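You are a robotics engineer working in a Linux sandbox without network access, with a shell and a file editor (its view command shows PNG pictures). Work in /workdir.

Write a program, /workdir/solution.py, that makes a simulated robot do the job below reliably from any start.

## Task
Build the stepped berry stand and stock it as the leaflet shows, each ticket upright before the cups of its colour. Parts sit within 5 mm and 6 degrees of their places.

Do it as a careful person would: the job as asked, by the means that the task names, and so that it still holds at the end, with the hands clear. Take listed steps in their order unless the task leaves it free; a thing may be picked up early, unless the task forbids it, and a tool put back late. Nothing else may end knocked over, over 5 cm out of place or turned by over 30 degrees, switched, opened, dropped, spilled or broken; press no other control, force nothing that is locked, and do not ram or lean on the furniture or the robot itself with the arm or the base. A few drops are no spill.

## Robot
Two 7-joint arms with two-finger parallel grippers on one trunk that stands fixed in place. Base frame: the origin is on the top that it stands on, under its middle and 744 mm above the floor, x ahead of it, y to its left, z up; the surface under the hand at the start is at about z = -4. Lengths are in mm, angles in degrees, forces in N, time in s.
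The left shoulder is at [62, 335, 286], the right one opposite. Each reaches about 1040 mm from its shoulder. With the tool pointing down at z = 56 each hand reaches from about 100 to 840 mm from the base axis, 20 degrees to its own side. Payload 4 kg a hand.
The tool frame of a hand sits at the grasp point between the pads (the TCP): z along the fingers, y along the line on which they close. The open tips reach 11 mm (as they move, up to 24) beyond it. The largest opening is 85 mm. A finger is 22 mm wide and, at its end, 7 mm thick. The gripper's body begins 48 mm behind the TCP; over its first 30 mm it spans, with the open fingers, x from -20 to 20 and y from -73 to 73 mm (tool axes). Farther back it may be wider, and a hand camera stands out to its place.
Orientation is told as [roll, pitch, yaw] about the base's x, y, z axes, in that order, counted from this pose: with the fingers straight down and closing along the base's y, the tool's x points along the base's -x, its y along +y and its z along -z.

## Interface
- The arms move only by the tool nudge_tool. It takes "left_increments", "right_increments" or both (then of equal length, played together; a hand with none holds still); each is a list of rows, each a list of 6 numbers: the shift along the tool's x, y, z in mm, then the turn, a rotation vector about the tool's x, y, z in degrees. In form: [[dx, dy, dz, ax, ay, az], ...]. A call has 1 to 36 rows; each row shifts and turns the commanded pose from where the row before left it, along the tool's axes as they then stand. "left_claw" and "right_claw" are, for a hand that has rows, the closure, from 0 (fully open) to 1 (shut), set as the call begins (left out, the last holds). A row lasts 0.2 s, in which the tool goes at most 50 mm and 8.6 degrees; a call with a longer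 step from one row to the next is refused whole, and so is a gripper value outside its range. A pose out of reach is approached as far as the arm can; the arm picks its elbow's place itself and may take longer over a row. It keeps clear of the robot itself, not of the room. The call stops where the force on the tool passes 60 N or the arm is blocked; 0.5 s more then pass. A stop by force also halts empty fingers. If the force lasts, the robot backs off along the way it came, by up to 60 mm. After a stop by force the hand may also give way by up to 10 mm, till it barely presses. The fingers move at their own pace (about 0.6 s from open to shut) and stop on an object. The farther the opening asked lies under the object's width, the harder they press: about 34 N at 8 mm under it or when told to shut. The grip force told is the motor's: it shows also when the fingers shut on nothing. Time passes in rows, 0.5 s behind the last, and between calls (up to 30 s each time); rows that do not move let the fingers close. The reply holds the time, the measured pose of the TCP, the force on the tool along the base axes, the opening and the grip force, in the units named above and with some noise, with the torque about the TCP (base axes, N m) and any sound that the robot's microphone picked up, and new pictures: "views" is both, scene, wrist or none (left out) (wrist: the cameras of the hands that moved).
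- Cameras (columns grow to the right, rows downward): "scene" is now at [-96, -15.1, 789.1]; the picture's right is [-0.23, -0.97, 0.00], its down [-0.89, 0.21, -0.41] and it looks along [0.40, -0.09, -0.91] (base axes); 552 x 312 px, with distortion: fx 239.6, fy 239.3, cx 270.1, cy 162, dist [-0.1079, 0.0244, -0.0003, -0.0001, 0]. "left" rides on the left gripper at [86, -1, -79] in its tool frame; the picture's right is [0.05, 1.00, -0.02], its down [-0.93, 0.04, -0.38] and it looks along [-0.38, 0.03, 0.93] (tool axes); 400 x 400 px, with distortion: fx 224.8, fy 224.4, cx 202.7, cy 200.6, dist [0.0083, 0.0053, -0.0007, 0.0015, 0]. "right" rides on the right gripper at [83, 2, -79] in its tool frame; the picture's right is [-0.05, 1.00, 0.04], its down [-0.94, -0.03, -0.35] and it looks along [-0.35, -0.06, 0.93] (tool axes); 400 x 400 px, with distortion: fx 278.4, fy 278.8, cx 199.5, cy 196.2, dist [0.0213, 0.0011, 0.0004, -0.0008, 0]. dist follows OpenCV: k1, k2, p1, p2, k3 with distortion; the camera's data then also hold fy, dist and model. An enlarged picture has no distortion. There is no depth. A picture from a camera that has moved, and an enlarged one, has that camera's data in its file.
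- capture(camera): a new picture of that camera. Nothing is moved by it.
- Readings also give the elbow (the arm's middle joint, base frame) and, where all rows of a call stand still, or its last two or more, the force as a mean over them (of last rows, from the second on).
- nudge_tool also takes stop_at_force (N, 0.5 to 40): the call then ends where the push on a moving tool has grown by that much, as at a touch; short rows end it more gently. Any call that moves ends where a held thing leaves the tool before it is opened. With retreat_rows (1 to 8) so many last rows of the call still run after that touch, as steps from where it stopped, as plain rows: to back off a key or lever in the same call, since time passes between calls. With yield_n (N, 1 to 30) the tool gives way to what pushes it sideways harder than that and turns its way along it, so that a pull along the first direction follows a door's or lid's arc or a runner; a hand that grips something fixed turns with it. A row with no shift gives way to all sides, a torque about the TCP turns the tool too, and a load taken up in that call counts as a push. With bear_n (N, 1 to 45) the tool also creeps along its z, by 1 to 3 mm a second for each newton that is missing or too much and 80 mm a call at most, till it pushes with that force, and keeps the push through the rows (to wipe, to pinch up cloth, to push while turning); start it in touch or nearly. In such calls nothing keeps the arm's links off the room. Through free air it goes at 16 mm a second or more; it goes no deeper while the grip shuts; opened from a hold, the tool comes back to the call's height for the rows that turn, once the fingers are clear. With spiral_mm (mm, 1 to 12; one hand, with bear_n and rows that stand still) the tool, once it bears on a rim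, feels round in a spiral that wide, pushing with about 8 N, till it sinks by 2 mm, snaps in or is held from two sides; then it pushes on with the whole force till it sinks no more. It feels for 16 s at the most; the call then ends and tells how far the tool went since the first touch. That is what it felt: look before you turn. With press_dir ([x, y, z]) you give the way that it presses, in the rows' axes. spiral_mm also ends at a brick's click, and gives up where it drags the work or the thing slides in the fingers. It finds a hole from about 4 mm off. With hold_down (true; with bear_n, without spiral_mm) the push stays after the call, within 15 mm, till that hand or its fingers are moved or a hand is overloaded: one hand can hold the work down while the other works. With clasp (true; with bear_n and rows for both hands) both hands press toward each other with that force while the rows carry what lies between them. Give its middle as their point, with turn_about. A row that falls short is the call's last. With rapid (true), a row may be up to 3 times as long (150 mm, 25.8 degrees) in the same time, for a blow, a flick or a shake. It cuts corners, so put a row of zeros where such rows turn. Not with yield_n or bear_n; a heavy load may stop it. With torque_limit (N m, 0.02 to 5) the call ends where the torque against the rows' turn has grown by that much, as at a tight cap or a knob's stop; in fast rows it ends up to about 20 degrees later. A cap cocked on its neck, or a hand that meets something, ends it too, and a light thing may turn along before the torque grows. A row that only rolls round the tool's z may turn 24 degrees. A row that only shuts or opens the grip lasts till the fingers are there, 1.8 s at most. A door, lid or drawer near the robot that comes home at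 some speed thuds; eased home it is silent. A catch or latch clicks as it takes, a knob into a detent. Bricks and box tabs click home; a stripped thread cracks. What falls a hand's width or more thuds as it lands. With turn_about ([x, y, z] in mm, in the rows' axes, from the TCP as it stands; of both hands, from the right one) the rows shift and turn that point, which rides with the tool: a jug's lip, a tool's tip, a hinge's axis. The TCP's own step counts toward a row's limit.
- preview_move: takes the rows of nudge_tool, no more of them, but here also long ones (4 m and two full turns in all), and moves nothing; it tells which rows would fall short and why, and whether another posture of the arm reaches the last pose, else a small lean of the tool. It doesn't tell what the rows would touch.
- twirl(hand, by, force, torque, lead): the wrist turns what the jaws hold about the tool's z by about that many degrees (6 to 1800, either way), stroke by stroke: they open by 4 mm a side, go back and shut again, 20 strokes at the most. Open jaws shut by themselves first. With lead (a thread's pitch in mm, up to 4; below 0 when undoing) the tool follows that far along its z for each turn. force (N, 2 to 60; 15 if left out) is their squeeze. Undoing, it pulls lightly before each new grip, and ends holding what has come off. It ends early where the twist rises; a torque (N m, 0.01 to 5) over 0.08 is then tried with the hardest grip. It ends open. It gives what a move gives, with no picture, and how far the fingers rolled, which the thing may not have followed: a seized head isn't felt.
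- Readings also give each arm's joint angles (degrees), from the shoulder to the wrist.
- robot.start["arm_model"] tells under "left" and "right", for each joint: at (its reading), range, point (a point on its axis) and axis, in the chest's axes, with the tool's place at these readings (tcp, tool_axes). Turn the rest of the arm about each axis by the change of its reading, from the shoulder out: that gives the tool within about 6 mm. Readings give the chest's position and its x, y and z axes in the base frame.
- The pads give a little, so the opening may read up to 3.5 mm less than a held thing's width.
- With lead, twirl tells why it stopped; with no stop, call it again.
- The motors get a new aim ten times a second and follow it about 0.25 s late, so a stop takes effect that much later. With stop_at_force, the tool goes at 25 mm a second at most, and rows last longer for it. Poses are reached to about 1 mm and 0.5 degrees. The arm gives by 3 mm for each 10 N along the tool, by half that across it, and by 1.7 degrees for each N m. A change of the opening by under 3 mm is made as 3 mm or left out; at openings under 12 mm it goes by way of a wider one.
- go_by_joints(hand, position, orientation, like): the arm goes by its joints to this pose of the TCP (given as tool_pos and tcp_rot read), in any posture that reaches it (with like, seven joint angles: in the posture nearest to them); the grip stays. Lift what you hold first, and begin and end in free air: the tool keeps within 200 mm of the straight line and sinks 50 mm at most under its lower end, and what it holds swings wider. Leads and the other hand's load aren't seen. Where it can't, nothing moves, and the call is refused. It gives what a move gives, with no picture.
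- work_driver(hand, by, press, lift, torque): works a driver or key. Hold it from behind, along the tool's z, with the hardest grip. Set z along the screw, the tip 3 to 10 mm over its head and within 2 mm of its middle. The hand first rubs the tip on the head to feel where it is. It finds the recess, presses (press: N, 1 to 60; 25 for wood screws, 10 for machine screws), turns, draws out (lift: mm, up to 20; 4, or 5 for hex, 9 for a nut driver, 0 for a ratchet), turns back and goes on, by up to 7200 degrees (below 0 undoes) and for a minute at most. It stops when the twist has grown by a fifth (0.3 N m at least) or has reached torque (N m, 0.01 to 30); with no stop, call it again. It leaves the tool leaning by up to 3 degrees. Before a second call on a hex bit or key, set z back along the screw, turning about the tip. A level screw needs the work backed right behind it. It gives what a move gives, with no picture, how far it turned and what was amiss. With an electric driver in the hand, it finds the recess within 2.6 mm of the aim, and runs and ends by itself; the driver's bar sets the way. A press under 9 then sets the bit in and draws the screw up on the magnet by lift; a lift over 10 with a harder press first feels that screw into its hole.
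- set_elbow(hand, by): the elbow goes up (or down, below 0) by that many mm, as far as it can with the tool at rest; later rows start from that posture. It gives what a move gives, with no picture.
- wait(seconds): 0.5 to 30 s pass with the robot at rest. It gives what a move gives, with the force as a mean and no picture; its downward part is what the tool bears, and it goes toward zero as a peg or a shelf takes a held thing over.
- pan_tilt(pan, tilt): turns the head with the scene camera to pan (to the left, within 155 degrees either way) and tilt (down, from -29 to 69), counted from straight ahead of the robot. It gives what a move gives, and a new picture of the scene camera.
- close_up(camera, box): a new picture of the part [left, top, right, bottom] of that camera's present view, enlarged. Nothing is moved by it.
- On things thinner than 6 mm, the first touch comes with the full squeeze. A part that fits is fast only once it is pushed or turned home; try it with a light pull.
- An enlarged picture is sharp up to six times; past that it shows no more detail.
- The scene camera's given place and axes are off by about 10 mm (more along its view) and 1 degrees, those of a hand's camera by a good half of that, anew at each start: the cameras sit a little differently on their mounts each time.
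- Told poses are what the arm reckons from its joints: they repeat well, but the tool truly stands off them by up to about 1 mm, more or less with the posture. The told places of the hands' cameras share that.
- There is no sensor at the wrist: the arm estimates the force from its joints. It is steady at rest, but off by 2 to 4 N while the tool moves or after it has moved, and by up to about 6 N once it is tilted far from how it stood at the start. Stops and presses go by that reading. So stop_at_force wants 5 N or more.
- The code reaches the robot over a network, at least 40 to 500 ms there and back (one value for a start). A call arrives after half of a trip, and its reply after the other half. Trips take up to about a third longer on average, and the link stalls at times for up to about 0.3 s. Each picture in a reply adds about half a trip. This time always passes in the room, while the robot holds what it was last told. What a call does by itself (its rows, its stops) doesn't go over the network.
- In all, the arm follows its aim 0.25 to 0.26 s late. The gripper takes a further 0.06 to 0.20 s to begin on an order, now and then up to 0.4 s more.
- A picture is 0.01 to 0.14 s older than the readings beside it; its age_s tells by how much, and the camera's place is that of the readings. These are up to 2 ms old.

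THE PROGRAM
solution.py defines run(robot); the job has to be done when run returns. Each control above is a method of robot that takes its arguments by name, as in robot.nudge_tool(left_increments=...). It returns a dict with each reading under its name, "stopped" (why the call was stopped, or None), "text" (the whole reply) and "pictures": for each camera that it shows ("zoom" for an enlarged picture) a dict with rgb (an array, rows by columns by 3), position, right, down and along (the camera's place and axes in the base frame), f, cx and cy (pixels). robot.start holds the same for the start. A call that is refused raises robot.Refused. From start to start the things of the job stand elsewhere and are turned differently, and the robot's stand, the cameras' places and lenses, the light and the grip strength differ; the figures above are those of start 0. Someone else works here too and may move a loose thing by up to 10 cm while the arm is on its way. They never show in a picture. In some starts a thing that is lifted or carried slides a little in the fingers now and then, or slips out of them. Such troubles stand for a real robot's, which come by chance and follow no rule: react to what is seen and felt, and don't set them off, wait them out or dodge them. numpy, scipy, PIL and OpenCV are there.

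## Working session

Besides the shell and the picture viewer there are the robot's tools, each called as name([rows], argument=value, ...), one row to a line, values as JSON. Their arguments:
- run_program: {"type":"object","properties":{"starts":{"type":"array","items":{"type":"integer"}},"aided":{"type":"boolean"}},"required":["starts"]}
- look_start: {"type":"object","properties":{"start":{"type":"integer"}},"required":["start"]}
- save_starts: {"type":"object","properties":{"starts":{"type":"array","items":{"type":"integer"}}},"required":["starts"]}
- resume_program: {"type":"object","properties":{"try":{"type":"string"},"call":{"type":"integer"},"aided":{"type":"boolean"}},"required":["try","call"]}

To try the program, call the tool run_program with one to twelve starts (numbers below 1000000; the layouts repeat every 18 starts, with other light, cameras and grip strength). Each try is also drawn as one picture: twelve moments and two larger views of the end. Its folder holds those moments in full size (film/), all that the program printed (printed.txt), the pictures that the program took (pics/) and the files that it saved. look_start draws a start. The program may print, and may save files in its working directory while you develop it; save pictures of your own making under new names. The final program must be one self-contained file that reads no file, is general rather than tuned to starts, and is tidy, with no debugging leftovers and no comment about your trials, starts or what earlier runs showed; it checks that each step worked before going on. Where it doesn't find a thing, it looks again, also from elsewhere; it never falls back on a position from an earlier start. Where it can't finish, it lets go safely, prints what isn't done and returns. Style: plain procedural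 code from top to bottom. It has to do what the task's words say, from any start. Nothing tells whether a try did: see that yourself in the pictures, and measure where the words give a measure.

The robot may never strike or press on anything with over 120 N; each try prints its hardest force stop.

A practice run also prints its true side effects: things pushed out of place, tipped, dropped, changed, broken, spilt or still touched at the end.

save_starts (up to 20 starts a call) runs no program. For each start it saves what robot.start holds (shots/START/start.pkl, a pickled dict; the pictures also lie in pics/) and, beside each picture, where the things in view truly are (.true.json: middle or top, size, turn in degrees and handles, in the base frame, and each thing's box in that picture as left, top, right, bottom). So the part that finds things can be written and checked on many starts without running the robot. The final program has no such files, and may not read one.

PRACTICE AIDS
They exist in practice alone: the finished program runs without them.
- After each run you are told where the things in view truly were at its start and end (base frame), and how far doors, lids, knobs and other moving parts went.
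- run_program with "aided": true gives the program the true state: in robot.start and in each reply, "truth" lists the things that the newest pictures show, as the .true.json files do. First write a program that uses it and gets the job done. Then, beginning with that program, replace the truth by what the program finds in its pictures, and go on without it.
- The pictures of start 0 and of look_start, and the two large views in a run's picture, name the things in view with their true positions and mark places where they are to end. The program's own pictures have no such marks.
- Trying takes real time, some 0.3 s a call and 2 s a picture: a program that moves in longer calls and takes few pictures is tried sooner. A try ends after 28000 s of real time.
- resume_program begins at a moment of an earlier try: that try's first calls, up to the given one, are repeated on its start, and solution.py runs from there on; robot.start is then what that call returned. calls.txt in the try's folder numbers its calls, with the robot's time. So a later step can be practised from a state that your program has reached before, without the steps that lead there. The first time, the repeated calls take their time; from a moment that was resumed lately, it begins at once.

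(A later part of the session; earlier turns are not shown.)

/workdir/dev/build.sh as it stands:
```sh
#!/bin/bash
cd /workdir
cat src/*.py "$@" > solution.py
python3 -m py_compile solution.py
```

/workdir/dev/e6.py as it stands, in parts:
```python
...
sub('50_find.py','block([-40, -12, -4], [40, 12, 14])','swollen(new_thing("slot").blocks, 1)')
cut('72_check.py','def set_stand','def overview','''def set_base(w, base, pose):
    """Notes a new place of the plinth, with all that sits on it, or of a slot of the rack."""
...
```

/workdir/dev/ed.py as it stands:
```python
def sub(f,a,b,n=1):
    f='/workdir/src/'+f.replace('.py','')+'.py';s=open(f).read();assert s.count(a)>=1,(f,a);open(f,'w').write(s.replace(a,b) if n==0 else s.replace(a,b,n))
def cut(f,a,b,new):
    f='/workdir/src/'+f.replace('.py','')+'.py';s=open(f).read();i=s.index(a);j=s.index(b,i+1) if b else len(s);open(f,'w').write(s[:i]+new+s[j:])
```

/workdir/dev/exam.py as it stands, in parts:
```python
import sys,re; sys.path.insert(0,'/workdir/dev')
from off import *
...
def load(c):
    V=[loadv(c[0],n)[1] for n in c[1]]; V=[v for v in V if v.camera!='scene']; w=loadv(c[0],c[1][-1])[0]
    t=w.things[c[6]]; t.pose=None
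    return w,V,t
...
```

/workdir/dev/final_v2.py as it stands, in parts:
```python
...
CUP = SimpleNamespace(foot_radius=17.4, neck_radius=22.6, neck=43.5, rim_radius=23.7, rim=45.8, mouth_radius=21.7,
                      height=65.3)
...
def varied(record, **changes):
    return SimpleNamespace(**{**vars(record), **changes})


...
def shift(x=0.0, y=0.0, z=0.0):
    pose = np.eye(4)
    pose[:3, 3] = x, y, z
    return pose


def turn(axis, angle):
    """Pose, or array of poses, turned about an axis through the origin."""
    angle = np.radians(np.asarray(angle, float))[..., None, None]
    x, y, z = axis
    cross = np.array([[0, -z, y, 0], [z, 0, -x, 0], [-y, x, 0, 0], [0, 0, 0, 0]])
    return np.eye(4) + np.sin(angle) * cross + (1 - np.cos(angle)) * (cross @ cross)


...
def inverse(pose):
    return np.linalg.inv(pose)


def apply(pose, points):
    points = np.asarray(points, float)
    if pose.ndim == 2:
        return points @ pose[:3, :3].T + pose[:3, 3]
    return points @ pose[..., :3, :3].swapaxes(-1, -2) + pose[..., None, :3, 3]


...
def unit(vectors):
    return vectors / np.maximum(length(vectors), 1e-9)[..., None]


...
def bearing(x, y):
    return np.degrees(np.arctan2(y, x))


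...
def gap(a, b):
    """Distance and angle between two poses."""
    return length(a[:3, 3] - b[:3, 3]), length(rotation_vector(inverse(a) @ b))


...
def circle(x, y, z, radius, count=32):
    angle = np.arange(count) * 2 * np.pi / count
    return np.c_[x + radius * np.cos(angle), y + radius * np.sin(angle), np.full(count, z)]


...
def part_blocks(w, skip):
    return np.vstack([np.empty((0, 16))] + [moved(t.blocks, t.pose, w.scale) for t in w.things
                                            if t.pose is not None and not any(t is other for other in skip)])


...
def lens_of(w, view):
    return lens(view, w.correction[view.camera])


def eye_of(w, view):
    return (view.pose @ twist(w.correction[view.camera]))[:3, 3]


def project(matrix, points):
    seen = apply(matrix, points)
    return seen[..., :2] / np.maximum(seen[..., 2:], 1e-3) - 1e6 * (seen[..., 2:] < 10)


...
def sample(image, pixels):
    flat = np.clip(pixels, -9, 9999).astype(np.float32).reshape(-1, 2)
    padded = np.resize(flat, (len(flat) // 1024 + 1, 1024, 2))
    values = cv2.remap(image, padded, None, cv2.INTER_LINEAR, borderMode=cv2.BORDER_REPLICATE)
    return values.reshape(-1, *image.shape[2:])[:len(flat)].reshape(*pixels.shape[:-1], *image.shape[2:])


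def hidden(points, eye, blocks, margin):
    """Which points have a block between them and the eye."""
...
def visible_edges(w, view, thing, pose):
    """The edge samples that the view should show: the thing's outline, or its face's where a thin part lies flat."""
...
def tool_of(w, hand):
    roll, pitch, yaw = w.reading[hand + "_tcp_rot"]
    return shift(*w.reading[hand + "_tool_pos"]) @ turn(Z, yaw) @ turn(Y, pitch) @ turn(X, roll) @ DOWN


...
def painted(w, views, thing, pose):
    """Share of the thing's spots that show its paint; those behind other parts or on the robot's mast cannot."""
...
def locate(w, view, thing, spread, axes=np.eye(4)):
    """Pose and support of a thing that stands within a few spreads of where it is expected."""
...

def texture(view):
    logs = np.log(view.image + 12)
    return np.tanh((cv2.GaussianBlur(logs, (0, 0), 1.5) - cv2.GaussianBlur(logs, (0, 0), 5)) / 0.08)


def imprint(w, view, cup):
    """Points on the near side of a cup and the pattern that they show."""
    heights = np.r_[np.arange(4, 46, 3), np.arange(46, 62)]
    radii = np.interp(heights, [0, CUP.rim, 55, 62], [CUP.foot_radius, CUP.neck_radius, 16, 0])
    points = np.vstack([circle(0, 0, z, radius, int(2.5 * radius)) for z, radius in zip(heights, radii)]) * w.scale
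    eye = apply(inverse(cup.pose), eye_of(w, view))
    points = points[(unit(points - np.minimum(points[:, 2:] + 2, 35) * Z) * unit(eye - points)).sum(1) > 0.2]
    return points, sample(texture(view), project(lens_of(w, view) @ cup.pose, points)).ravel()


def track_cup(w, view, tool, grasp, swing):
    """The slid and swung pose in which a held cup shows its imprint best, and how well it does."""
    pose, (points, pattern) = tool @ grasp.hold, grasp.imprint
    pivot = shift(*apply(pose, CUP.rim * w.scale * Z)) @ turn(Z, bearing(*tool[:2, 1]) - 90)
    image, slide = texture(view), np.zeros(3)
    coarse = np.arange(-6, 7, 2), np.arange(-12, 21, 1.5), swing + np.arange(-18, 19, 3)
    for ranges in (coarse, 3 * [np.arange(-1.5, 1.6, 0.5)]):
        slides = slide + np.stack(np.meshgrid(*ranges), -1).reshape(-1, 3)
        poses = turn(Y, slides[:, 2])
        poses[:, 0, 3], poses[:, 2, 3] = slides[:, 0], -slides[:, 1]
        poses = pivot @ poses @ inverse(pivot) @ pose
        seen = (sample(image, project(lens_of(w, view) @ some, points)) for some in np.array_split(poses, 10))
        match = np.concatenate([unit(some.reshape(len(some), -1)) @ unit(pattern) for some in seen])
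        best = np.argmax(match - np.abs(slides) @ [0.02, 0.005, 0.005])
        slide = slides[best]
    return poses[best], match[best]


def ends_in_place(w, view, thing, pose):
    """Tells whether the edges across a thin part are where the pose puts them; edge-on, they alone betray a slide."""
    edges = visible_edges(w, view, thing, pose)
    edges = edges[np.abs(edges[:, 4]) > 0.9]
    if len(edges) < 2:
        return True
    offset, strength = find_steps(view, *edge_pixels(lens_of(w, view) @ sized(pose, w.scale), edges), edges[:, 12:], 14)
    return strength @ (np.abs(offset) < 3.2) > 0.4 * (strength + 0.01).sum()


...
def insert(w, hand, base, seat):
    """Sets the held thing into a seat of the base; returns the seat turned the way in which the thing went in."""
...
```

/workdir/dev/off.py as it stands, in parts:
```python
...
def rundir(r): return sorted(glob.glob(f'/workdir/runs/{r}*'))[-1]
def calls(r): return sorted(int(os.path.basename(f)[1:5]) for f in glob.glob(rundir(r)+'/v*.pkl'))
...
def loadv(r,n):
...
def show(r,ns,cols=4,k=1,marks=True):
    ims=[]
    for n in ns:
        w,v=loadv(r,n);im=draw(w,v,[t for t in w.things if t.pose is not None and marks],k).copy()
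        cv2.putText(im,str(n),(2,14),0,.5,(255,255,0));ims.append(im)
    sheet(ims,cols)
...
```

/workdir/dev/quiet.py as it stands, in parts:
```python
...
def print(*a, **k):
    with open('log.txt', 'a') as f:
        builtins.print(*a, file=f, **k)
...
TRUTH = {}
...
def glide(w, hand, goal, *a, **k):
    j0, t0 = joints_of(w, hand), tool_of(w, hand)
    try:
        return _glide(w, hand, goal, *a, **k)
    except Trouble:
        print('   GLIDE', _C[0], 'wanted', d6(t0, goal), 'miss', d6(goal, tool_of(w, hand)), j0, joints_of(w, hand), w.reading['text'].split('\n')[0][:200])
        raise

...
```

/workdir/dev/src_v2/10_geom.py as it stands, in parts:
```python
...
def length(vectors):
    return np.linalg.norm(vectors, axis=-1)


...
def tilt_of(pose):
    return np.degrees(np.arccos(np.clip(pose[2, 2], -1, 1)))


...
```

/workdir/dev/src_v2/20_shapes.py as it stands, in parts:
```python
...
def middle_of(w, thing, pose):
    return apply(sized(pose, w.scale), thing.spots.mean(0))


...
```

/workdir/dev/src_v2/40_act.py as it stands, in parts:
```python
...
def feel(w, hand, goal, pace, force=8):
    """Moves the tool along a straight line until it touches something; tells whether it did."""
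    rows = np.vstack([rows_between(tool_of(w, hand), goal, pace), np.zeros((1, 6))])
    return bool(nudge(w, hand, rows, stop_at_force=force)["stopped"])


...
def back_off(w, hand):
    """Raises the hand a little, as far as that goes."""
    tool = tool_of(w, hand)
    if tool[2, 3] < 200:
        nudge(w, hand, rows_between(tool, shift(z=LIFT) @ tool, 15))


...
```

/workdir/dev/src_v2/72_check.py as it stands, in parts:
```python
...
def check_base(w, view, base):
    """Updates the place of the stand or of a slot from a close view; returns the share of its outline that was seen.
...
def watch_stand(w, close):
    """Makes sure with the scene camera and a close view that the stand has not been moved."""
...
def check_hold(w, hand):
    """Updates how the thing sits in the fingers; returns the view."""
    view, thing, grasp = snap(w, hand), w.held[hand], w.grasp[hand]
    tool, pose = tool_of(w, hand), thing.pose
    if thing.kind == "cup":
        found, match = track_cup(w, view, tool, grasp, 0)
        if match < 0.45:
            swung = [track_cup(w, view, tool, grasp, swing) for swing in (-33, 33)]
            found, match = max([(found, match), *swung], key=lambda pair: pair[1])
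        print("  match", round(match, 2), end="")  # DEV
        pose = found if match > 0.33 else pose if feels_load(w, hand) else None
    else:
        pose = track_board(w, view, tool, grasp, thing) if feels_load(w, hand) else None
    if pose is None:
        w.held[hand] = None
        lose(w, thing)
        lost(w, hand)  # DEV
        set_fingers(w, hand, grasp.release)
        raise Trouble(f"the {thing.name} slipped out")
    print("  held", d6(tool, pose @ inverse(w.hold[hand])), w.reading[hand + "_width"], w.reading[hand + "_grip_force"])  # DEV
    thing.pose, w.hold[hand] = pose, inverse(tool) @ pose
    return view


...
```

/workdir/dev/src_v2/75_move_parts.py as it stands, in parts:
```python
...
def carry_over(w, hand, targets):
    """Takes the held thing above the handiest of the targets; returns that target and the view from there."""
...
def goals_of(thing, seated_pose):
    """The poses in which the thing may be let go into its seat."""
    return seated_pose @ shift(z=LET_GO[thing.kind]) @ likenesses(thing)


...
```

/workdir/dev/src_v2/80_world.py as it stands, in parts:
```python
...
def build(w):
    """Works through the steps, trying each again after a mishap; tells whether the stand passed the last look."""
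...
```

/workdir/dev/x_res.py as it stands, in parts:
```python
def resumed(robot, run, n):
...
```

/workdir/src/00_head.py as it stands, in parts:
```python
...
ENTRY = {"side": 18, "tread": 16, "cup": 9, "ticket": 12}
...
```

```bash
cd /workdir && cat > /tmp/ed1.py <<'E'
import sys; sys.path.insert(0,'/workdir/dev')
from ed import *
cut('72_check','def texture(view):','def ends_in_place','''def texture(view):
    """The view's fine detail, chiefly that of the hues, since light and shade change as a thing is carried."""
    logs = np.log(view.image + 12)
    logs -= 0.7 * logs.mean(-1, keepdims=True)
    return np.tanh((cv2.GaussianBlur(logs, (0, 0), 1.5) - cv2.GaussianBlur(logs, (0, 0), 5)) / 0.08)


def imprint(w, view, cup):
    """Points on the near side of a cup and the pattern that they show."""
    heights = np.r_[np.arange(1, 46, 1.5), np.arange(46, 62)]
    radii = np.interp(heights, [0, CUP.neck, CUP.neck + 0.5, CUP.rim + 0.5, CUP.rim + 1, 55, 62],
                      [CUP.foot_radius, CUP.neck_radius, CUP.rim_radius, CUP.rim_radius, CUP.mouth_radius, 16, 0])
    points = np.vstack([circle(0, 0, z, radius, int(2.5 * radius)) for z, radius in zip(heights, radii)]) * w.scale
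    eye = apply(inverse(cup.pose), eye_of(w, view))
    points = points[(unit(points - np.minimum(points[:, 2:] + 2, 35) * Z) * unit(eye - points)).sum(1) > 0.2]
    return points, sample(texture(view), project(lens_of(w, view) @ cup.pose, points))


def match_imprint(w, view, tool, grasp, cup, swing):
    """The slid and swung pose in which a held cup shows its imprint best, and how well it does."""
    pose, (points, pattern) = tool @ grasp.hold, grasp.imprint
    pivot = shift(*apply(pose, CUP.rim * w.scale * Z)) @ turn(Z, bearing(*tool[:2, 1]) - 90)
    shown = ~hidden(apply(pose, points), eye_of(w, view), part_blocks(w, [cup]), 2)[:, None]
    image, pattern, slide = texture(view), unit((pattern * shown).ravel()), np.array([0, 4.5, swing])
    for steps, counts in (((2, 1.5, 3), (3, 11, 6)), ((1, 0.5, 1), (2, 6, 5)), ((0.5, 0.25, 0.5), (1, 3, 3))):
        slides = slide + np.stack(np.meshgrid(*[np.arange(-n, n + 1) for n in counts]), -1).reshape(-1, 3) * steps
        poses = turn(Y, slides[:, 2])
        poses[:, 0, 3], poses[:, 2, 3] = slides[:, 0], -slides[:, 1]
        poses = pivot @ poses @ inverse(pivot) @ pose
        seen = (sample(image, project(lens_of(w, view) @ some, points)) * shown for some in np.array_split(poses, 20))
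        match = np.concatenate([unit(some.reshape(len(some), -1)) @ pattern for some in seen])
        best = np.argmax(match - np.abs(slides) @ [0.02, 0.005, 0.005])
        slide = slides[best]
    return poses[best], match[best]


def track_cup(w, view, tool, grasp, cup):
    """The pose of a held cup by its imprint or, once it has shifted far, by its outline; None if it is not seen."""
    pose, match = match_imprint(w, view, tool, grasp, cup, 0)
    if match < 0.45:
        swung = [match_imprint(w, view, tool, grasp, cup, swing) for swing in (-33, 33)]
        pose, match = max([(pose, match), *swung], key=lambda pair: pair[1])
    print("  match", round(match, 2), end="")  # DEV
    return pose, match


''')
E
python3 /tmp/ed1.py && dev/build.sh && cat > /tmp/ab.py <<'E'
import sys; sys.path.insert(0,'/workdir/dev')
from off import *
import importlib.util
sp=importlib.util.spec_from_file_location('old','/workdir/dev/final_v2.py'); O=importlib.util.module_from_spec(sp); sp.loader.exec_module(O)
from multiprocessing import Pool
S.print=lambda *a,**k:0
def one(r):
    out=[]; last={}; cur={}
    for n in calls(r):
        v,d=pickle.load(open(rundir(r)+'/v%04d.pkl'%n,'rb')); h=v['camera']
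        if h=='scene': continue
        i=d['held'][h]
        if i is None: last[h]=n; cur.pop(h,None); continue
        if d['things'][i].kind!='cup' or h not in last: continue
        w,v=loadv(r,n); cup=w.held[h]; g=w.grasp[h]; tool=tool_of(w,h)
        if h not in cur:
            w0,v0=loadv(r,last[h]); cur[h]=imprint(w0,v0,varied(cup,pose=g.origin))
        po,mo=O.track_cup(w,v,tool,g,0)
        if mo<.45: po,mo=max([(po,mo)]+[O.track_cup(w,v,tool,g,s) for s in(-33,33)],key=lambda p:p[1])
        elif n%3: continue
        t=time.process_time(); p,m=track_cup(w,v,tool,varied(g,imprint=cur[h]),cup); t=time.process_time()-t
        row=dict(r=r,n=n,mo=mo,m=m,f=w.reading[h+'_grip_force'],t=t,d=gap(p,tool@g.hold),dd=gap(p,po))
        if min(m,mo)<.5:
            q,s=locate(w,v,cup,[4,.5,4,.3,10,.3],shift(*-tool[:3,3])@tool)
            row.update(s=s,ne=len(visible_edges(w,v,cup,q)),dq=gap(q,tool@g.hold),dqp=gap(q,p),paint=painted(w,[v],cup,q))
        out.append(row)
    return out
if __name__=='__main__':
    rs=[os.path.basename(os.path.dirname(f)) for f in sorted(glob.glob('/workdir/runs/06[0-8]*/log.txt')) if glob.glob(os.path.dirname(f)+'/v*.pkl')]
    print(rs)
    with Pool(2) as p: R=sum(p.map(one,rs,1),[])
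    pickle.dump(R,open('/tmp/ab.pkl','wb')); print(len(R))
E
time OMP_NUM_THREADS=1 timeout 570 python3 /tmp/ab.py
```

```text
['060_start1', '060_start125', '060_start79', '060_start82', '061_start110', '061_start114', '061_start120', '061_start125', '062_start115', '062_start119', '062_start124', '062_start81', '063_start115', '063_start119', '063_start124', '063_start81', '065_start1011', '068_start123457', '068_start2003', '068_start2007']
516
real	1m19.855s
user	2m18.330s
sys	0m15.583s
```

```bash
cd /workdir && cat > /tmp/ab2.py <<'E'
import pickle,numpy as np
R=pickle.load(open('/tmp/ab.pkl','rb'))
print('time',np.percentile([r['t'] for r in R],[50,100]))
g=[r for r in R if 's' not in r]; print(len(g),np.percentile([r['m'] for r in g],[0,5,50]),np.percentile([r['dd'][0] for r in g],[50,90,100]))
for r in sorted([r for r in R if 's' in r],key=lambda r:r['m']):
    if r['m']>.14 or r['f']>.35 or r['s']>.38: print(r['r'][1:].replace('_start',':'),r['n'],'old %.2f new %.2f f %.1f d %.0f/%.0f | s %.2f n %d dq %.0f/%.0f dqp %.0f p %.2f'%(r['mo'],r['m'],r['f'],*r['d'],r['s'],r['ne'],*r['dq'],r['dqp'][0],r['paint']))
E
python3 /tmp/ab2.py
```

```text
time [0.08631281 0.32193372]
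288 [0.56315565 0.65373055 0.89259961] [0.47269315 1.3220983  8.17322205]
61:114 2970 old 0.23 new 0.00 f 2.2 d 0/0 | s 0.00 n 5 dq 4/4 dqp 4 p 0.17
61:114 3005 old 0.25 new 0.00 f 2.7 d 0/0 | s 1.00 n 16 dq 11/6 dqp 11 p 0.03
61:120 2990 old 0.07 new 0.00 f 1.5 d 0/0 | s 0.00 n 0 dq 1/1 dqp 1 p 0.02
61:120 1634 old 0.13 new 0.07 f 0.0 d 9/8 | s 0.41 n 73 dq 26/29 dqp 28 p 0.87
61:120 1761 old 0.11 new 0.07 f 2.7 d 7/0 | s 0.28 n 59 dq 20/18 dqp 16 p 0.14
61:120 1952 old 0.09 new 0.07 f 0.1 d 10/9 | s 0.41 n 38 dq 10/31 dqp 16 p 0.29
61:120 1231 old 0.17 new 0.08 f 8.5 d 5/2 | s 0.37 n 82 dq 24/22 dqp 23 p 0.52
61:120 1245 old 0.18 new 0.08 f 8.0 d 8/9 | s 0.27 n 90 dq 23/32 dqp 19 p 0.63
61:110 2245 old 0.17 new 0.08 f 0.0 d 7/0 | s 0.39 n 62 dq 23/26 dqp 23 p 0.14
61:120 2164 old 0.17 new 0.09 f 0.5 d 10/0 | s 0.51 n 53 dq 17/14 dqp 27 p 0.93
61:120 1252 old 0.15 new 0.09 f 7.2 d 8/9 | s 0.42 n 93 dq 28/14 dqp 28 p 0.71
61:120 1259 old 0.14 new 0.09 f 6.8 d 6/0 | s 0.36 n 92 dq 26/12 dqp 31 p 0.71
61:120 2143 old 0.20 new 0.09 f 2.4 d 11/15 | s 0.48 n 64 dq 24/17 dqp 16 p 0.92
61:120 2154 old 0.16 new 0.10 f 5.6 d 7/9 | s 0.42 n 64 dq 10/15 dqp 17 p 0.70
61:120 2161 old 0.18 new 0.10 f 5.0 d 8/12 | s 0.37 n 69 dq 9/12 dqp 17 p 0.75
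61:120 2157 old 0.19 new 0.10 f 4.6 d 6/9 | s 0.44 n 95 dq 31/33 dqp 35 p 0.72
61:114 2282 old 0.16 new 0.10 f 0.9 d 0/0 | s 0.00 n 0 dq 17/14 dqp 17 p 0.28
61:110 1221 old 0.14 new 0.11 f 0.0 d 9/0 | s 0.41 n 66 dq 13/30 dqp 13 p 0.02
61:120 1238 old 0.14 new 0.11 f 7.6 d 7/0 | s 0.34 n 91 dq 15/25 dqp 17 p 0.57
61:120 1266 old 0.17 new 0.11 f 5.5 d 10/12 | s 0.27 n 80 dq 3/0 dqp 7 p 0.35
61:110 868 old 0.26 new 0.13 f 0.8 d 20/9 | s 0.49 n 84 dq 49/67 dqp 48 p 0.48
61:120 1228 old 0.16 new 0.13 f 9.5 d 9/8 | s 0.32 n 73 dq 2/1 dqp 10 p 0.36
61:120 1256 old 0.16 new 0.15 f 7.4 d 9/9 | s 0.40 n 48 dq 16/23 dqp 24 p 0.60
61:120 1757 old 0.18 new 0.15 f 2.6 d 18/19 | s 0.45 n 83 dq 29/26 dqp 12 p 0.76
60:1 1923 old 0.05 new 0.15 f 0.0 d 3/0 | s 0.28 n 81 dq 6/27 dqp 4 p 0.32
60:125 1923 old 0.05 new 0.15 f 0.0 d 3/0 | s 0.28 n 81 dq 6/27 dqp 4 p 0.32
61:120 1263 old 0.15 new 0.15 f 5.3 d 7/0 | s 0.38 n 55 dq 19/20 dqp 26 p 0.67
61:114 1091 old 0.17 new 0.15 f 0.1 d 25/18 | s 0.25 n 88 dq 7/8 dqp 30 p 0.02
61:114 203 old 0.15 new 0.15 f 0.0 d 13/16 | s 0.19 n 74 dq 12/22 dqp 7 p 0.02
61:120 1249 old 0.18 new 0.15 f 7.5 d 8/0 | s 0.39 n 95 dq 27/14 dqp 34 p 0.67
61:114 3653 old 0.20 new 0.16 f 1.2 d 5/8 | s 0.34 n 68 dq 11/5 dqp 14 p 0.58
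61:120 1527 old 0.19 new 0.16 f 0.1 d 18/16 | s 0.26 n 52 dq 2/3 dqp 19 p 0.54
61:120 1242 old 0.14 new 0.16 f 8.3 d 7/2 | s 0.40 n 55 dq 16/22 dqp 22 p 0.61
61:110 858 old 0.30 new 0.16 f 0.8 d 23/20 | s 0.49 n 85 dq 49/67 dqp 39 p 0.41
61:120 1235 old 0.15 new 0.17 f 9.0 d 8/0 | s 0.38 n 48 dq 28/28 dqp 33 p 0.63
61:114 3663 old 0.19 new 0.17 f 0.1 d 2/0 | s 0.27 n 62 dq 2/4 dqp 4 p 0.59
61:110 879 old 0.25 new 0.17 f 0.8 d 30/36 | s 0.44 n 67 dq 37/40 dqp 7 p 0.57
61:114 1429 old 0.26 new 0.18 f 5.8 d 9/8 | s 0.64 n 77 dq 6/21 dqp 15 p 0.72
61:125 938 old 0.17 new 0.19 f 0.1 d 7/9 | s 0.29 n 55 dq 32/30 dqp 26 p 0.20
61:114 3632 old 0.21 new 0.19 f 1.7 d 16/8 | s 0.35 n 66 dq 17/2 dqp 16 p 0.90
61:125 592 old 0.16 new 0.20 f 1.2 d 0/0 | s 0.79 n 65 dq 11/11 dqp 11 p 0.55
61:114 1422 old 0.27 new 0.20 f 5.2 d 12/8 | s 0.59 n 70 dq 4/7 dqp 16 p 0.70
61:120 1850 old 0.24 new 0.20 f 3.2 d 18/12 | s 0.40 n 82 dq 12/8 dqp 10 p 0.77
61:114 1418 old 0.26 new 0.20 f 5.1 d 12/8 | s 0.50 n 70 dq 5/5 dqp 16 p 0.80
61:114 1425 old 0.24 new 0.21 f 5.1 d 6/0 | s 0.49 n 64 dq 9/1 dqp 11 p 0.82
61:120 1217 old 0.15 new 0.21 f 2.4 d 11/15 | s 0.53 n 78 dq 23/3 dqp 27 p 0.57
61:120 2825 old 0.12 new 0.21 f 0.1 d 16/0 | s 0.47 n 76 dq 22/5 dqp 7 p 0.92
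61:114 3621 old 0.21 new 0.21 f 0.7 d 10/8 | s 0.39 n 76 dq 14/2 dqp 23 p 0.97
61:114 3642 old 0.29 new 0.22 f 0.2 d 18/8 | s 0.31 n 65 dq 8/25 dqp 20 p 0.84
61:120 2175 old 0.24 new 0.22 f 0.1 d 5/9 | s 0.48 n 63 dq 26/25 dqp 31 p 0.69
61:120 1294 old 0.20 new 0.22 f 0.2 d 10/17 | s 0.45 n 77 dq 29/22 dqp 35 p 0.61
61:114 2959 old 0.24 new 0.22 f 2.0 d 20/23 | s 0.29 n 38 dq 17/20 dqp 5 p 0.42
61:114 1415 old 0.29 new 0.22 f 5.2 d 12/10 | s 0.61 n 68 dq 5/5 dqp 17 p 0.81
62:81 360 old 0.18 new 0.24 f 5.3 d 0/0 | s 0.77 n 75 dq 4/4 dqp 4 p 0.81
61:120 1284 old 0.19 new 0.24 f 0.0 d 7/9 | s 0.66 n 54 dq 21/20 dqp 23 p 0.59
61:120 2434 old 0.19 new 0.24 f 2.0 d 4/0 | s 0.42 n 90 dq 38/28 dqp 42 p 0.85
61:114 1408 old 0.29 new 0.24 f 5.6 d 10/8 | s 0.55 n 67 dq 7/5 dqp 17 p 0.79
61:114 1394 old 0.29 new 0.24 f 5.4 d 1/0 | s 0.70 n 69 dq 9/9 dqp 8 p 0.75
61:120 1273 old 0.22 new 0.25 f 0.0 d 0/0 | s 0.52 n 78 dq 22/12 dqp 22 p 0.73
61:114 3500 old 0.17 new 0.25 f 0.2 d 15/0 | s 0.23 n 30 dq 12/11 dqp 26 p 0.35
61:114 1401 old 0.30 new 0.25 f 5.2 d 9/8 | s 0.53 n 72 dq 6/10 dqp 14 p 0.72
61:114 1397 old 0.27 new 0.25 f 5.1 d 9/8 | s 0.67 n 68 dq 10/9 dqp 15 p 0.77
61:114 1411 old 0.27 new 0.25 f 5.7 d 9/9 | s 0.64 n 72 dq 6/15 dqp 11 p 0.85
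61:110 855 old 0.35 new 0.25 f 0.7 d 28/26 | s 0.39 n 82 dq 22/20 dqp 30 p 0.47
61:114 1404 old 0.28 new 0.25 f 5.5 d 9/8 | s 0.69 n 69 dq 7/5 dqp 17 p 0.76
61:120 1270 old 0.09 new 0.25 f 3.8 d 16/12 | s 0.44 n 34 dq 28/26 dqp 22 p 0.36
61:120 1854 old 0.24 new 0.26 f 1.7 d 14/12 | s 0.47 n 68 dq 21/8 dqp 15 p 0.95
62:81 358 old 0.21 new 0.27 f 5.2 d 1/0 | s 0.64 n 69 dq 2/1 dqp 3 p 0.68
61:114 3521 old 0.12 new 0.27 f 0.0 d 14/0 | s 0.20 n 41 dq 14/2 dqp 29 p 0.26
61:125 581 old 0.20 new 0.27 f 1.8 d 2/0 | s 0.74 n 68 dq 18/22 dqp 19 p 0.61
61:120 2821 old 0.31 new 0.27 f 2.8 d 9/8 | s 0.52 n 69 dq 12/3 dqp 6 p 0.93
61:114 3511 old 0.16 new 0.28 f 0.6 d 14/8 | s 0.26 n 24 dq 13/1 dqp 26 p 0.20
61:120 2818 old 0.34 new 0.29 f 2.9 d 14/18 | s 0.52 n 59 dq 16/10 dqp 7 p 0.81
61:114 1297 old 0.17 new 0.29 f 2.1 d 6/0 | s 0.00 n 0 dq 11/13 dqp 13 p 0.28
61:114 2114 old 0.18 new 0.29 f 3.4 d 10/12 | s 0.00 n 1 dq 0/0 dqp 10 p 0.41
61:120 1874 old 0.31 new 0.29 f 1.8 d 16/15 | s 0.44 n 80 dq 21/6 dqp 13 p 0.86
61:114 2903 old 0.25 new 0.30 f 3.6 d 8/0 | s 0.37 n 68 dq 19/6 dqp 12 p 0.53
61:125 571 old 0.24 new 0.30 f 1.2 d 4/0 | s 0.57 n 70 dq 13/13 dqp 16 p 0.65
61:120 1865 old 0.33 new 0.31 f 1.2 d 16/15 | s 0.54 n 80 dq 21/4 dqp 13 p 0.79
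61:114 2910 old 0.21 new 0.32 f 2.1 d 10/8 | s 0.56 n 16 dq 3/5 dqp 13 p 0.48
61:120 1948 old 0.30 new 0.33 f 2.8 d 19/21 | s 0.64 n 77 dq 15/10 dqp 14 p 0.72
61:114 2278 old 0.37 new 0.33 f 0.5 d 15/11 | s 0.39 n 17 dq 26/18 dqp 19 p 0.92
61:120 2814 old 0.32 new 0.33 f 2.9 d 2/0 | s 0.63 n 71 dq 4/1 dqp 3 p 0.90
61:120 2137 old 0.39 new 0.33 f 2.0 d 10/12 | s 0.59 n 68 dq 1/1 dqp 10 p 0.87
61:114 2994 old 0.15 new 0.34 f 2.2 d 9/9 | s 1.00 n 16 dq 13/3 dqp 16 p 0.02
61:120 2140 old 0.36 new 0.35 f 2.3 d 7/8 | s 0.53 n 64 dq 9/13 dqp 15 p 0.82
61:114 1290 old 0.48 new 0.35 f 2.9 d 9/12 | s 0.00 n 0 dq 0/0 dqp 9 p 0.04
61:125 1421 old 0.31 new 0.35 f 1.5 d 11/0 | s 0.69 n 50 dq 2/1 dqp 9 p 0.45
61:125 1457 old 0.39 new 0.36 f 1.0 d 7/0 | s 0.56 n 61 dq 8/9 dqp 14 p 0.78
61:114 2924 old 0.19 new 0.36 f 1.7 d 11/12 | s 0.95 n 20 dq 11/7 dqp 21 p 0.02
61:125 567 old 0.40 new 0.37 f 1.4 d 0/0 | s 0.72 n 67 dq 21/27 dqp 21 p 0.80
61:125 1417 old 0.33 new 0.37 f 0.5 d 4/0 | s 0.67 n 63 dq 10/11 dqp 12 p 0.72
61:125 1447 old 0.36 new 0.38 f 1.3 d 7/1 | s 0.52 n 45 dq 5/3 dqp 5 p 0.65
61:114 3945 old 0.32 new 0.38 f 1.6 d 22/27 | s 0.37 n 80 dq 24/30 dqp 2 p 0.64
61:114 3331 old 0.21 new 0.38 f 3.5 d 2/0 | s 0.00 n 0 dq 6/2 dqp 5 p 0.41
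61:125 1455 old 0.37 new 0.38 f 1.2 d 7/0 | s 0.53 n 31 dq 5/3 dqp 6 p 0.68
61:114 3938 old 0.36 new 0.38 f 2.1 d 21/26 | s 0.35 n 79 dq 23/29 dqp 3 p 0.66
61:125 1410 old 0.36 new 0.39 f 0.7 d 4/0 | s 0.71 n 59 dq 5/4 dqp 8 p 0.70
61:125 1431 old 0.34 new 0.39 f 1.2 d 4/1 | s 0.56 n 51 dq 1/1 dqp 5 p 0.68
61:125 1435 old 0.36 new 0.39 f 1.6 d 7/0 | s 0.61 n 63 dq 8/10 dqp 13 p 0.55
61:114 3959 old 0.36 new 0.39 f 2.3 d 23/28 | s 0.38 n 82 dq 24/28 dqp 2 p 0.71
61:114 4015 old 0.32 new 0.39 f 1.4 d 23/26 | s 0.41 n 80 dq 25/28 dqp 2 p 0.70
61:120 2811 old 0.39 new 0.39 f 2.7 d 2/0 | s 0.52 n 73 dq 5/3 dqp 4 p 0.89
61:110 2493 old 0.50 new 0.40 f 2.3 d 1/0 | s 0.52 n 71 dq 9/13 dqp 10 p 0.78
61:125 1403 old 0.34 new 0.40 f 0.7 d 3/0 | s 0.70 n 55 dq 6/4 dqp 9 p 0.76
61:125 1382 old 0.34 new 0.40 f 1.2 d 3/0 | s 0.64 n 64 dq 12/10 dqp 14 p 0.78
61:125 1438 old 0.39 new 0.40 f 1.4 d 6/1 | s 0.63 n 30 dq 7/3 dqp 2 p 0.53
61:114 3921 old 0.32 new 0.40 f 1.9 d 20/28 | s 0.48 n 86 dq 23/31 dqp 3 p 0.71
61:125 1347 old 0.33 new 0.40 f 1.4 d 2/0 | s 0.75 n 56 dq 8/2 dqp 10 p 0.70
61:114 3966 old 0.34 new 0.41 f 1.2 d 23/25 | s 0.35 n 79 dq 26/29 dqp 3 p 0.74
61:125 1361 old 0.30 new 0.41 f 1.7 d 2/0 | s 0.68 n 68 dq 18/19 dqp 19 p 0.79
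61:125 1396 old 0.34 new 0.41 f 1.5 d 4/1 | s 0.59 n 43 dq 5/0 dqp 9 p 0.71
61:114 3980 old 0.33 new 0.41 f 1.1 d 23/27 | s 0.36 n 85 dq 25/28 dqp 2 p 0.71
61:125 1414 old 0.37 new 0.41 f 1.6 d 5/0 | s 0.67 n 48 dq 7/9 dqp 7 p 0.47
61:114 4051 old 0.35 new 0.41 f 1.9 d 24/27 | s 0.35 n 44 dq 34/4 dqp 17 p 0.86
61:125 1443 old 0.42 new 0.41 f 1.3 d 8/0 | s 0.62 n 17 dq 8/1 dqp 2 p 0.51
61:125 1451 old 0.40 new 0.42 f 1.1 d 9/0 | s 0.55 n 60 dq 23/32 dqp 25 p 0.63
61:114 3324 old 0.34 new 0.42 f 2.2 d 6/0 | s 0.00 n 0 dq 0/0 dqp 6 p 0.76
61:114 1548 old 0.26 new 0.42 f 1.0 d 7/10 | s 0.00 n 0 dq 1/2 dqp 6 p 0.25
61:114 3994 old 0.37 new 0.42 f 1.3 d 23/27 | s 0.38 n 85 dq 24/27 dqp 1 p 0.70
61:125 1389 old 0.36 new 0.42 f 1.5 d 3/0 | s 0.68 n 57 dq 8/4 dqp 10 p 0.77
61:114 4001 old 0.34 new 0.42 f 2.3 d 24/27 | s 0.38 n 80 dq 25/28 dqp 1 p 0.69
61:114 3918 old 0.42 new 0.43 f 3.1 d 27/38 | s 0.53 n 91 dq 32/39 dqp 5 p 0.77
61:125 1407 old 0.35 new 0.43 f 2.1 d 4/0 | s 0.66 n 66 dq 15/17 dqp 17 p 0.65
68:2003 709 old 0.35 new 0.43 f 3.5 d 0/0 | s 0.86 n 85 dq 1/0 dqp 1 p 0.91
61:125 1386 old 0.36 new 0.43 f 2.0 d 2/0 | s 0.75 n 52 dq 6/1 dqp 9 p 0.50
61:125 1326 old 0.38 new 0.43 f 1.3 d 1/0 | s 0.77 n 65 dq 15/10 dqp 16 p 0.71
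61:125 1340 old 0.36 new 0.43 f 1.8 d 1/0 | s 0.78 n 58 dq 10/4 dqp 11 p 0.74
61:125 1375 old 0.36 new 0.43 f 1.0 d 3/0 | s 0.65 n 68 dq 19/22 dqp 21 p 0.78
61:114 4008 old 0.37 new 0.43 f 2.1 d 25/28 | s 0.34 n 86 dq 25/28 dqp 2 p 0.72
61:125 1400 old 0.38 new 0.43 f 2.0 d 4/0 | s 0.70 n 55 dq 6/3 dqp 10 p 0.57
61:114 4036 old 0.30 new 0.43 f 0.8 d 23/26 | s 0.38 n 76 dq 24/28 dqp 1 p 0.67
61:114 3107 old 0.40 new 0.43 f 2.8 d 4/0 | s 0.00 n 0 dq 2/1 dqp 3 p 0.31
68:123457 364 old 0.29 new 0.43 f 2.7 d 16/20 | s 0.66 n 47 dq 14/15 dqp 4 p 0.42
61:114 4029 old 0.37 new 0.43 f 1.6 d 25/29 | s 0.39 n 87 dq 25/28 dqp 1 p 0.69
62:119 678 old 0.32 new 0.44 f 2.1 d 4/2 | s 0.61 n 69 dq 9/8 dqp 13 p 0.69
61:114 4012 old 0.38 new 0.44 f 1.5 d 25/28 | s 0.44 n 73 dq 24/27 dqp 1 p 0.58
61:125 1393 old 0.35 new 0.44 f 1.7 d 4/0 | s 0.71 n 63 dq 9/8 dqp 13 p 0.56
61:114 3998 old 0.41 new 0.44 f 2.0 d 28/30 | s 0.41 n 70 dq 25/27 dqp 2 p 0.63
61:125 1372 old 0.37 new 0.44 f 2.1 d 3/0 | s 0.77 n 56 dq 8/2 dqp 11 p 0.49
61:114 3100 old 0.41 new 0.44 f 2.5 d 1/0 | s 0.00 n 0 dq 2/1 dqp 3 p 0.36
61:120 1846 old 0.21 new 0.45 f 3.3 d 16/8 | s 0.55 n 75 dq 19/0 dqp 5 p 0.95
61:114 4026 old 0.40 new 0.45 f 1.6 d 26/30 | s 0.51 n 77 dq 41/48 dqp 16 p 0.63
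61:114 4033 old 0.38 new 0.45 f 1.6 d 27/29 | s 0.47 n 76 dq 42/50 dqp 17 p 0.66
61:125 1358 old 0.38 new 0.45 f 2.1 d 3/0 | s 0.76 n 68 dq 14/12 dqp 16 p 0.57
61:125 1344 old 0.37 new 0.45 f 1.8 d 3/0 | s 0.74 n 68 dq 18/19 dqp 21 p 0.66
62:119 669 old 0.31 new 0.45 f 1.8 d 4/2 | s 0.48 n 88 dq 1/0 dqp 4 p 0.68
61:114 3973 old 0.33 new 0.45 f 1.5 d 24/24 | s 0.34 n 82 dq 23/26 dqp 5 p 0.70
61:125 1333 old 0.35 new 0.45 f 0.9 d 2/0 | s 0.80 n 57 dq 10/3 dqp 12 p 0.73
61:125 1323 old 0.41 new 0.45 f 1.0 d 3/0 | s 0.64 n 70 dq 18/13 dqp 21 p 0.76
61:114 4005 old 0.37 new 0.46 f 1.3 d 24/27 | s 0.35 n 70 dq 24/27 dqp 0 p 0.57
61:125 1379 old 0.38 new 0.46 f 1.5 d 3/0 | s 0.73 n 63 dq 12/9 dqp 15 p 0.56
61:114 3327 old 0.34 new 0.46 f 2.9 d 4/0 | s 0.00 n 0 dq 7/2 dqp 3 p 0.53
61:114 4047 old 0.38 new 0.46 f 1.5 d 26/27 | s 0.53 n 79 dq 43/48 dqp 18 p 0.71
61:125 1337 old 0.39 new 0.47 f 1.3 d 1/0 | s 0.82 n 57 dq 10/3 dqp 11 p 0.53
61:114 3096 old 0.42 new 0.47 f 1.7 d 1/0 | s 0.00 n 0 dq 1/0 dqp 0 p 0.98
61:114 2110 old 0.31 new 0.47 f 4.9 d 0/0 | s 0.00 n 4 dq 0/0 dqp 0 p 0.77
61:120 1214 old 0.41 new 0.47 f 2.8 d 1/0 | s 0.84 n 80 dq 2/1 dqp 2 p 0.84
61:114 3977 old 0.36 new 0.47 f 1.5 d 25/24 | s 0.49 n 79 dq 43/47 dqp 19 p 0.62
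61:125 1330 old 0.37 new 0.47 f 1.9 d 2/0 | s 0.79 n 57 dq 10/2 dqp 12 p 0.57
60:79 2459 old 0.42 new 0.47 f 2.1 d 13/17 | s 0.33 n 87 dq 25/28 dqp 14 p 0.83
61:114 3931 old 0.39 new 0.48 f 1.7 d 22/27 | s 0.38 n 60 dq 45/68 dqp 25 p 0.83
61:114 3991 old 0.41 new 0.48 f 1.4 d 25/24 | s 0.48 n 78 dq 43/47 dqp 19 p 0.64
61:114 3103 old 0.43 new 0.48 f 2.1 d 2/0 | s 0.23 n 26 dq 2/20 dqp 4 p 0.95
61:114 4054 old 0.41 new 0.48 f 1.5 d 24/25 | s 0.42 n 72 dq 28/17 dqp 11 p 0.65
61:114 3963 old 0.40 new 0.48 f 2.0 d 25/24 | s 0.40 n 80 dq 46/46 dqp 22 p 0.51
61:120 2420 old 0.43 new 0.49 f 3.1 d 13/10 | s 0.46 n 81 dq 31/30 dqp 18 p 0.60
60:79 281 old 0.43 new 0.49 f 1.8 d 20/24 | s 0.86 n 78 dq 27/21 dqp 9 p 0.90
62:115 1082 old 0.42 new 0.49 f 2.0 d 0/0 | s 0.95 n 84 dq 1/1 dqp 1 p 0.96
61:114 3935 old 0.40 new 0.49 f 2.4 d 24/25 | s 0.48 n 78 dq 40/48 dqp 19 p 0.60
61:114 3942 old 0.34 new 0.49 f 1.8 d 24/24 | s 0.44 n 79 dq 43/49 dqp 21 p 0.60
61:114 3970 old 0.37 new 0.50 f 1.0 d 25/25 | s 0.51 n 77 dq 42/43 dqp 17 p 0.57
68:2003 713 old 0.40 new 0.50 f 4.2 d 0/0 | s 0.85 n 67 dq 3/2 dqp 3 p 0.69
62:81 1740 old 0.46 new 0.51 f 3.5 d 0/0 | s 0.69 n 73 dq 9/8 dqp 9 p 0.75
61:114 3956 old 0.42 new 0.51 f 1.9 d 24/25 | s 0.55 n 75 dq 40/47 dqp 18 p 0.57
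62:119 459 old 0.38 new 0.52 f 2.4 d 1/0 | s 0.86 n 78 dq 1/1 dqp 1 p 0.96
61:114 1293 old 0.45 new 0.52 f 2.4 d 4/2 | s 0.00 n 0 dq 8/11 dqp 9 p 0.30
61:110 2744 old 0.29 new 0.52 f 4.5 d 2/0 | s 0.68 n 40 dq 2/2 dqp 0 p 0.32
61:120 2430 old 0.43 new 0.53 f 1.4 d 16/9 | s 0.48 n 83 dq 34/30 dqp 18 p 0.70
61:120 2427 old 0.42 new 0.53 f 2.1 d 16/10 | s 0.34 n 87 dq 37/34 dqp 21 p 0.71
61:120 1061 old 0.42 new 0.54 f 4.9 d 1/0 | s 0.62 n 60 dq 0/1 dqp 1 p 0.50
61:120 2986 old 0.42 new 0.54 f 1.8 d 1/0 | s 0.57 n 35 dq 7/12 dqp 7 p 0.59
61:114 3093 old 0.50 new 0.56 f 2.1 d 1/0 | s 0.00 n 0 dq 0/0 dqp 1 p 0.93
68:2003 485 old 0.40 new 0.56 f 4.0 d 0/0 | s 0.93 n 82 dq 2/2 dqp 2 p 0.93
61:114 2980 old 0.19 new 0.56 f 2.5 d 2/0 | s 0.95 n 20 dq 11/7 dqp 12 p 0.02
61:114 1541 old 0.41 new 0.56 f 2.3 d 4/5 | s 0.36 n 28 dq 17/14 dqp 14 p 0.83
61:120 3084 old 0.48 new 0.57 f 3.8 d 1/2 | s 0.49 n 65 dq 2/2 dqp 2 p 0.69
62:119 456 old 0.49 new 0.57 f 2.4 d 1/1 | s 0.90 n 81 dq 1/2 dqp 2 p 0.90
62:115 1086 old 0.45 new 0.59 f 1.9 d 0/0 | s 0.75 n 31 dq 1/0 dqp 1 p 0.72
62:124 839 old 0.44 new 0.60 f 3.4 d 0/0 | s 0.92 n 89 dq 1/1 dqp 1 p 0.72
61:114 1544 old 0.41 new 0.60 f 2.3 d 4/5 | s 0.00 n 10 dq 4/4 dqp 1 p 0.75
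61:110 2737 old 0.40 new 0.60 f 4.9 d 2/0 | s 0.51 n 65 dq 3/4 dqp 4 p 0.35
61:110 2730 old 0.41 new 0.60 f 4.6 d 1/0 | s 0.54 n 24 dq 15/7 dqp 16 p 0.47
61:114 4058 old 0.25 new 0.61 f 2.3 d 27/29 | s 0.53 n 61 dq 25/27 dqp 2 p 0.67
68:2003 489 old 0.45 new 0.62 f 3.7 d 0/0 | s 0.81 n 62 dq 1/2 dqp 1 p 0.62
62:124 1206 old 0.50 new 0.67 f 6.4 d 2/3 | s 0.64 n 14 dq 15/24 dqp 13 p 0.81
62:124 846 old 0.44 new 0.68 f 3.2 d 1/1 | s 0.89 n 65 dq 2/1 dqp 1 p 0.56
61:114 2945 old 0.20 new 0.72 f 2.2 d 5/2 | s 0.56 n 16 dq 4/4 dqp 4 p 0.48
61:114 2907 old 0.28 new 0.88 f 5.2 d 3/1 | s 0.35 n 26 dq 13/15 dqp 13 p 0.35
61:114 2921 old 0.21 new 0.97 f 2.8 d 2/0 | s 1.00 n 16 dq 11/7 dqp 12 p 0.02
61:114 2935 old 0.19 new 0.97 f 2.0 d 2/0 | s 0.29 n 69 dq 22/9 dqp 22 p 0.51
61:114 2956 old 0.24 new 0.97 f 2.7 d 10/0 | s 1.00 n 20 dq 8/7 dqp 18 p 0.02
61:114 2984 old 0.23 new 0.98 f 1.9 d 2/0 | s 1.00 n 16 dq 15/6 dqp 15 p 0.02
```

```bash
cd /workdir && cat dev/x_res.py; grep -E "^== call| cost " runs/068_start2007/log.txt | head -16 | cut -c1-60; cat runs/06[58]*/log.txt runs/05*/log.txt | awk '/^== call/{if(c&&n)h[n]++; n=0;c=0} /cup (left|right) cost/{c=1} /^  in /{n++} END{for(k in h)print k,h[k]}'
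```

```text
def resumed(robot, run, n):
    w = SimpleNamespace(**pickle.load(open('/workdir/runs/%s/w%04d.pkl' % (run, n), 'rb')))
    w.robot = robot
    if not hasattr(w, 'cameras'):
        st = pickle.load(open('/workdir/shots/%s/start.pkl' % run.split('start')[1], 'rb'))
        w.cameras = {c: {**p, "rgb": None, "size": np.array(p["rgb"].shape[1::-1])} for c, p in st["pictures"].items()}
    _C[0] = n
    call(w, 'wait', seconds=0.5)
    return w
NAMES = {'red': 'cranberry', 'blue': 'blueberry', 'green': 'gooseberry', None: ''}
def truly(w, thing, camera='scene', near=None):
    near = thing.pose[:3, 3] if near is None else near
    snap_at(w, camera, near + np.vstack([circle(0, 0, z, 25) for z in (0, 40)]))
    tr = [t for t in TRUTH['last'] if t['name'].endswith(thing.kind) and t['name'].startswith(NAMES[thing.colour])]
    near = thing.pose[:3, 3] if near is None else near
    return min(tr, key=lambda t: length(np.array(t['centre'][:2]) - near[:2]), default=None)
def brief(t): return t and (t['centre'], t['yaw'], t['tilt'])
== call 78 clock 183.8 cpu 65
side left cost 6.8 lean 0 [495.18 463.8    1.07]
== call 104 clock 217.5 cpu 67
side left cost 0.7 lean 0 [545.07 475.13   1.02]
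== call 143 clock 267.1 cpu 69
tread left cost 3.4 lean 0 [387.42 523.76  -2.91]
== call 171 clock 311.9 cpu 71
tread left cost 2.2 lean 12 [285.35 525.56  -2.91]
== call 199 clock 349.9 cpu 72
tread left cost 6.5 lean 24 [117.91 519.07  -2.86]
== call 226 clock 388.4 cpu 74
red cup right cost 3.2 lean 24 [ 215.82 -111.55   -2.89]
== call 307 clock 488.1 cpu 78
red cup right cost 2.4 lean 24 [ 566.23 -164.13   -2.94]
== call 405 clock 615.3 cpu 81
red cup right cost 2.4 lean 24 [121.97  88.14  -2.9 ]
1 87
```

```bash
cd /workdir && cat > /tmp/ed2.py <<'E'
import sys; sys.path.insert(0,'/workdir/dev')
from ed import *
cut('72_check','def match_imprint(','def ends_in_place','''def track_cup(w, view, tool, grasp, cup, swing):
    """The slid and swung pose in which a held cup shows its imprint best, and how well it does."""
    pose, (points, pattern) = tool @ grasp.hold, grasp.imprint
    pivot = shift(*apply(pose, CUP.rim * w.scale * Z)) @ turn(Z, bearing(*tool[:2, 1]) - 90)
    weight = 1 - 0.85 * hidden(apply(pose, points), eye_of(w, view), part_blocks(w, [cup]), 2)[:, None]
    image, pattern, slide = texture(view), unit((pattern * weight).ravel()), np.array([0, 4.5, swing])
    for steps, counts in (((2, 1.5, 3), (3, 11, 6)), ((1, 0.5, 1), (2, 6, 5)), ((0.5, 0.25, 0.5), (1, 3, 3))):
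        slides = slide + np.stack(np.meshgrid(*[np.arange(-n, n + 1) for n in counts]), -1).reshape(-1, 3) * steps
        poses = turn(Y, slides[:, 2])
        poses[:, 0, 3], poses[:, 2, 3] = slides[:, 0], -slides[:, 1]
        poses = pivot @ poses @ inverse(pivot) @ pose
        seen = (sample(image, project(lens_of(w, view) @ some, points)) * weight for some in np.array_split(poses, 20))
        match = np.concatenate([unit(some.reshape(len(some), -1)) @ pattern for some in seen])
        best = np.argmax(match - np.abs(slides) @ [0.02, 0.005, 0.005])
        slide = slides[best]
    return poses[best], match[best]


''')
sub('72_check','track_cup(w, view, tool, grasp, 0)','track_cup(w, view, tool, grasp, thing, 0)')
sub('72_check','track_cup(w, view, tool, grasp, swing) for','track_cup(w, view, tool, grasp, thing, swing) for')
E
python3 /tmp/ed2.py; cat > dev/x_rim.py <<'E'
_insert = insert
_K = [0]
def insert(w, hand, base, seat):
    thing = w.held[hand]
    if thing.kind == 'cup':
        target, view = carry_over(w, hand, goals_of(thing, base.pose @ seat))
        s2 = inverse(base.pose) @ target
        watch_stand(w, view)
        entry = ENTRY['cup'] * w.scale
        glide(w, hand, base.pose @ s2 @ shift(0, 0, entry + 10) @ inverse(w.hold[hand]), 8)
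        check_base(w, check_hold(w, hand), base)
        a = [0, 90, 180, 45, 225, 270, 135, 0, 180][_K[0] % 9]; r = 3.2 if _K[0] < 7 else 4.5; _K[0] += 1
        F = turn(Z, bearing(*tool_of(w, hand)[:2, 0]))
        tool = shift(*apply(F @ turn(Z, a), r * X)) @ base.pose @ s2 @ inverse(w.hold[hand])
        hold0 = w.hold[hand]
        for height in (6, 3):
            glide(w, hand, shift(z=entry + height) @ tool, 4)
        t0 = None
        for h in (3, -1.5, -3, -4.5):
            st = feel(w, hand, shift(z=entry + h) @ tool, 2.5)
            check_hold(w, hand)
            exp = tool_of(w, hand) @ hold0
            m = middle_of(w, thing, exp)
            t = min([t for t in TRUTH['last'] if 'cup' in t['name'] and 'centre' in t], key=lambda t: length(np.array(t['centre']) - m))
            e = (np.array(t['centre']) - m) @ F[:3, :3]
            if t0 is None: t0 = e
            print('RIM', a, r, 'lean', round(180 - tilt_of(tool)), 'h', h, 'foot', ((thing.pose - exp)[:3, 3] @ F[:3, :3]).round(1), 'tilt', round(tilt_of(thing.pose), 1), '| true', (e - t0 * (h != 3)).round(1), t['tilt'], 'f', w.reading[hand + '_grip_force'], st)
        glide(w, hand, shift(z=12) @ tool_of(w, hand), 4)
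        check_hold(w, hand)
        back_off(w, hand)
    return _insert(w, hand, base, seat)
_open_steps = open_steps
def run(robot):
    w = resumed(robot, '068_start2007', 226)
    global open_steps
    open_steps = lambda w: [s for s in _open_steps(w) if 'ticket' not in s[0]]
    builtins.print(build(w))
E
dev/build.sh dev/quiet.py dev/x_res.py dev/x_rim.py
```

```text
(no output)
```

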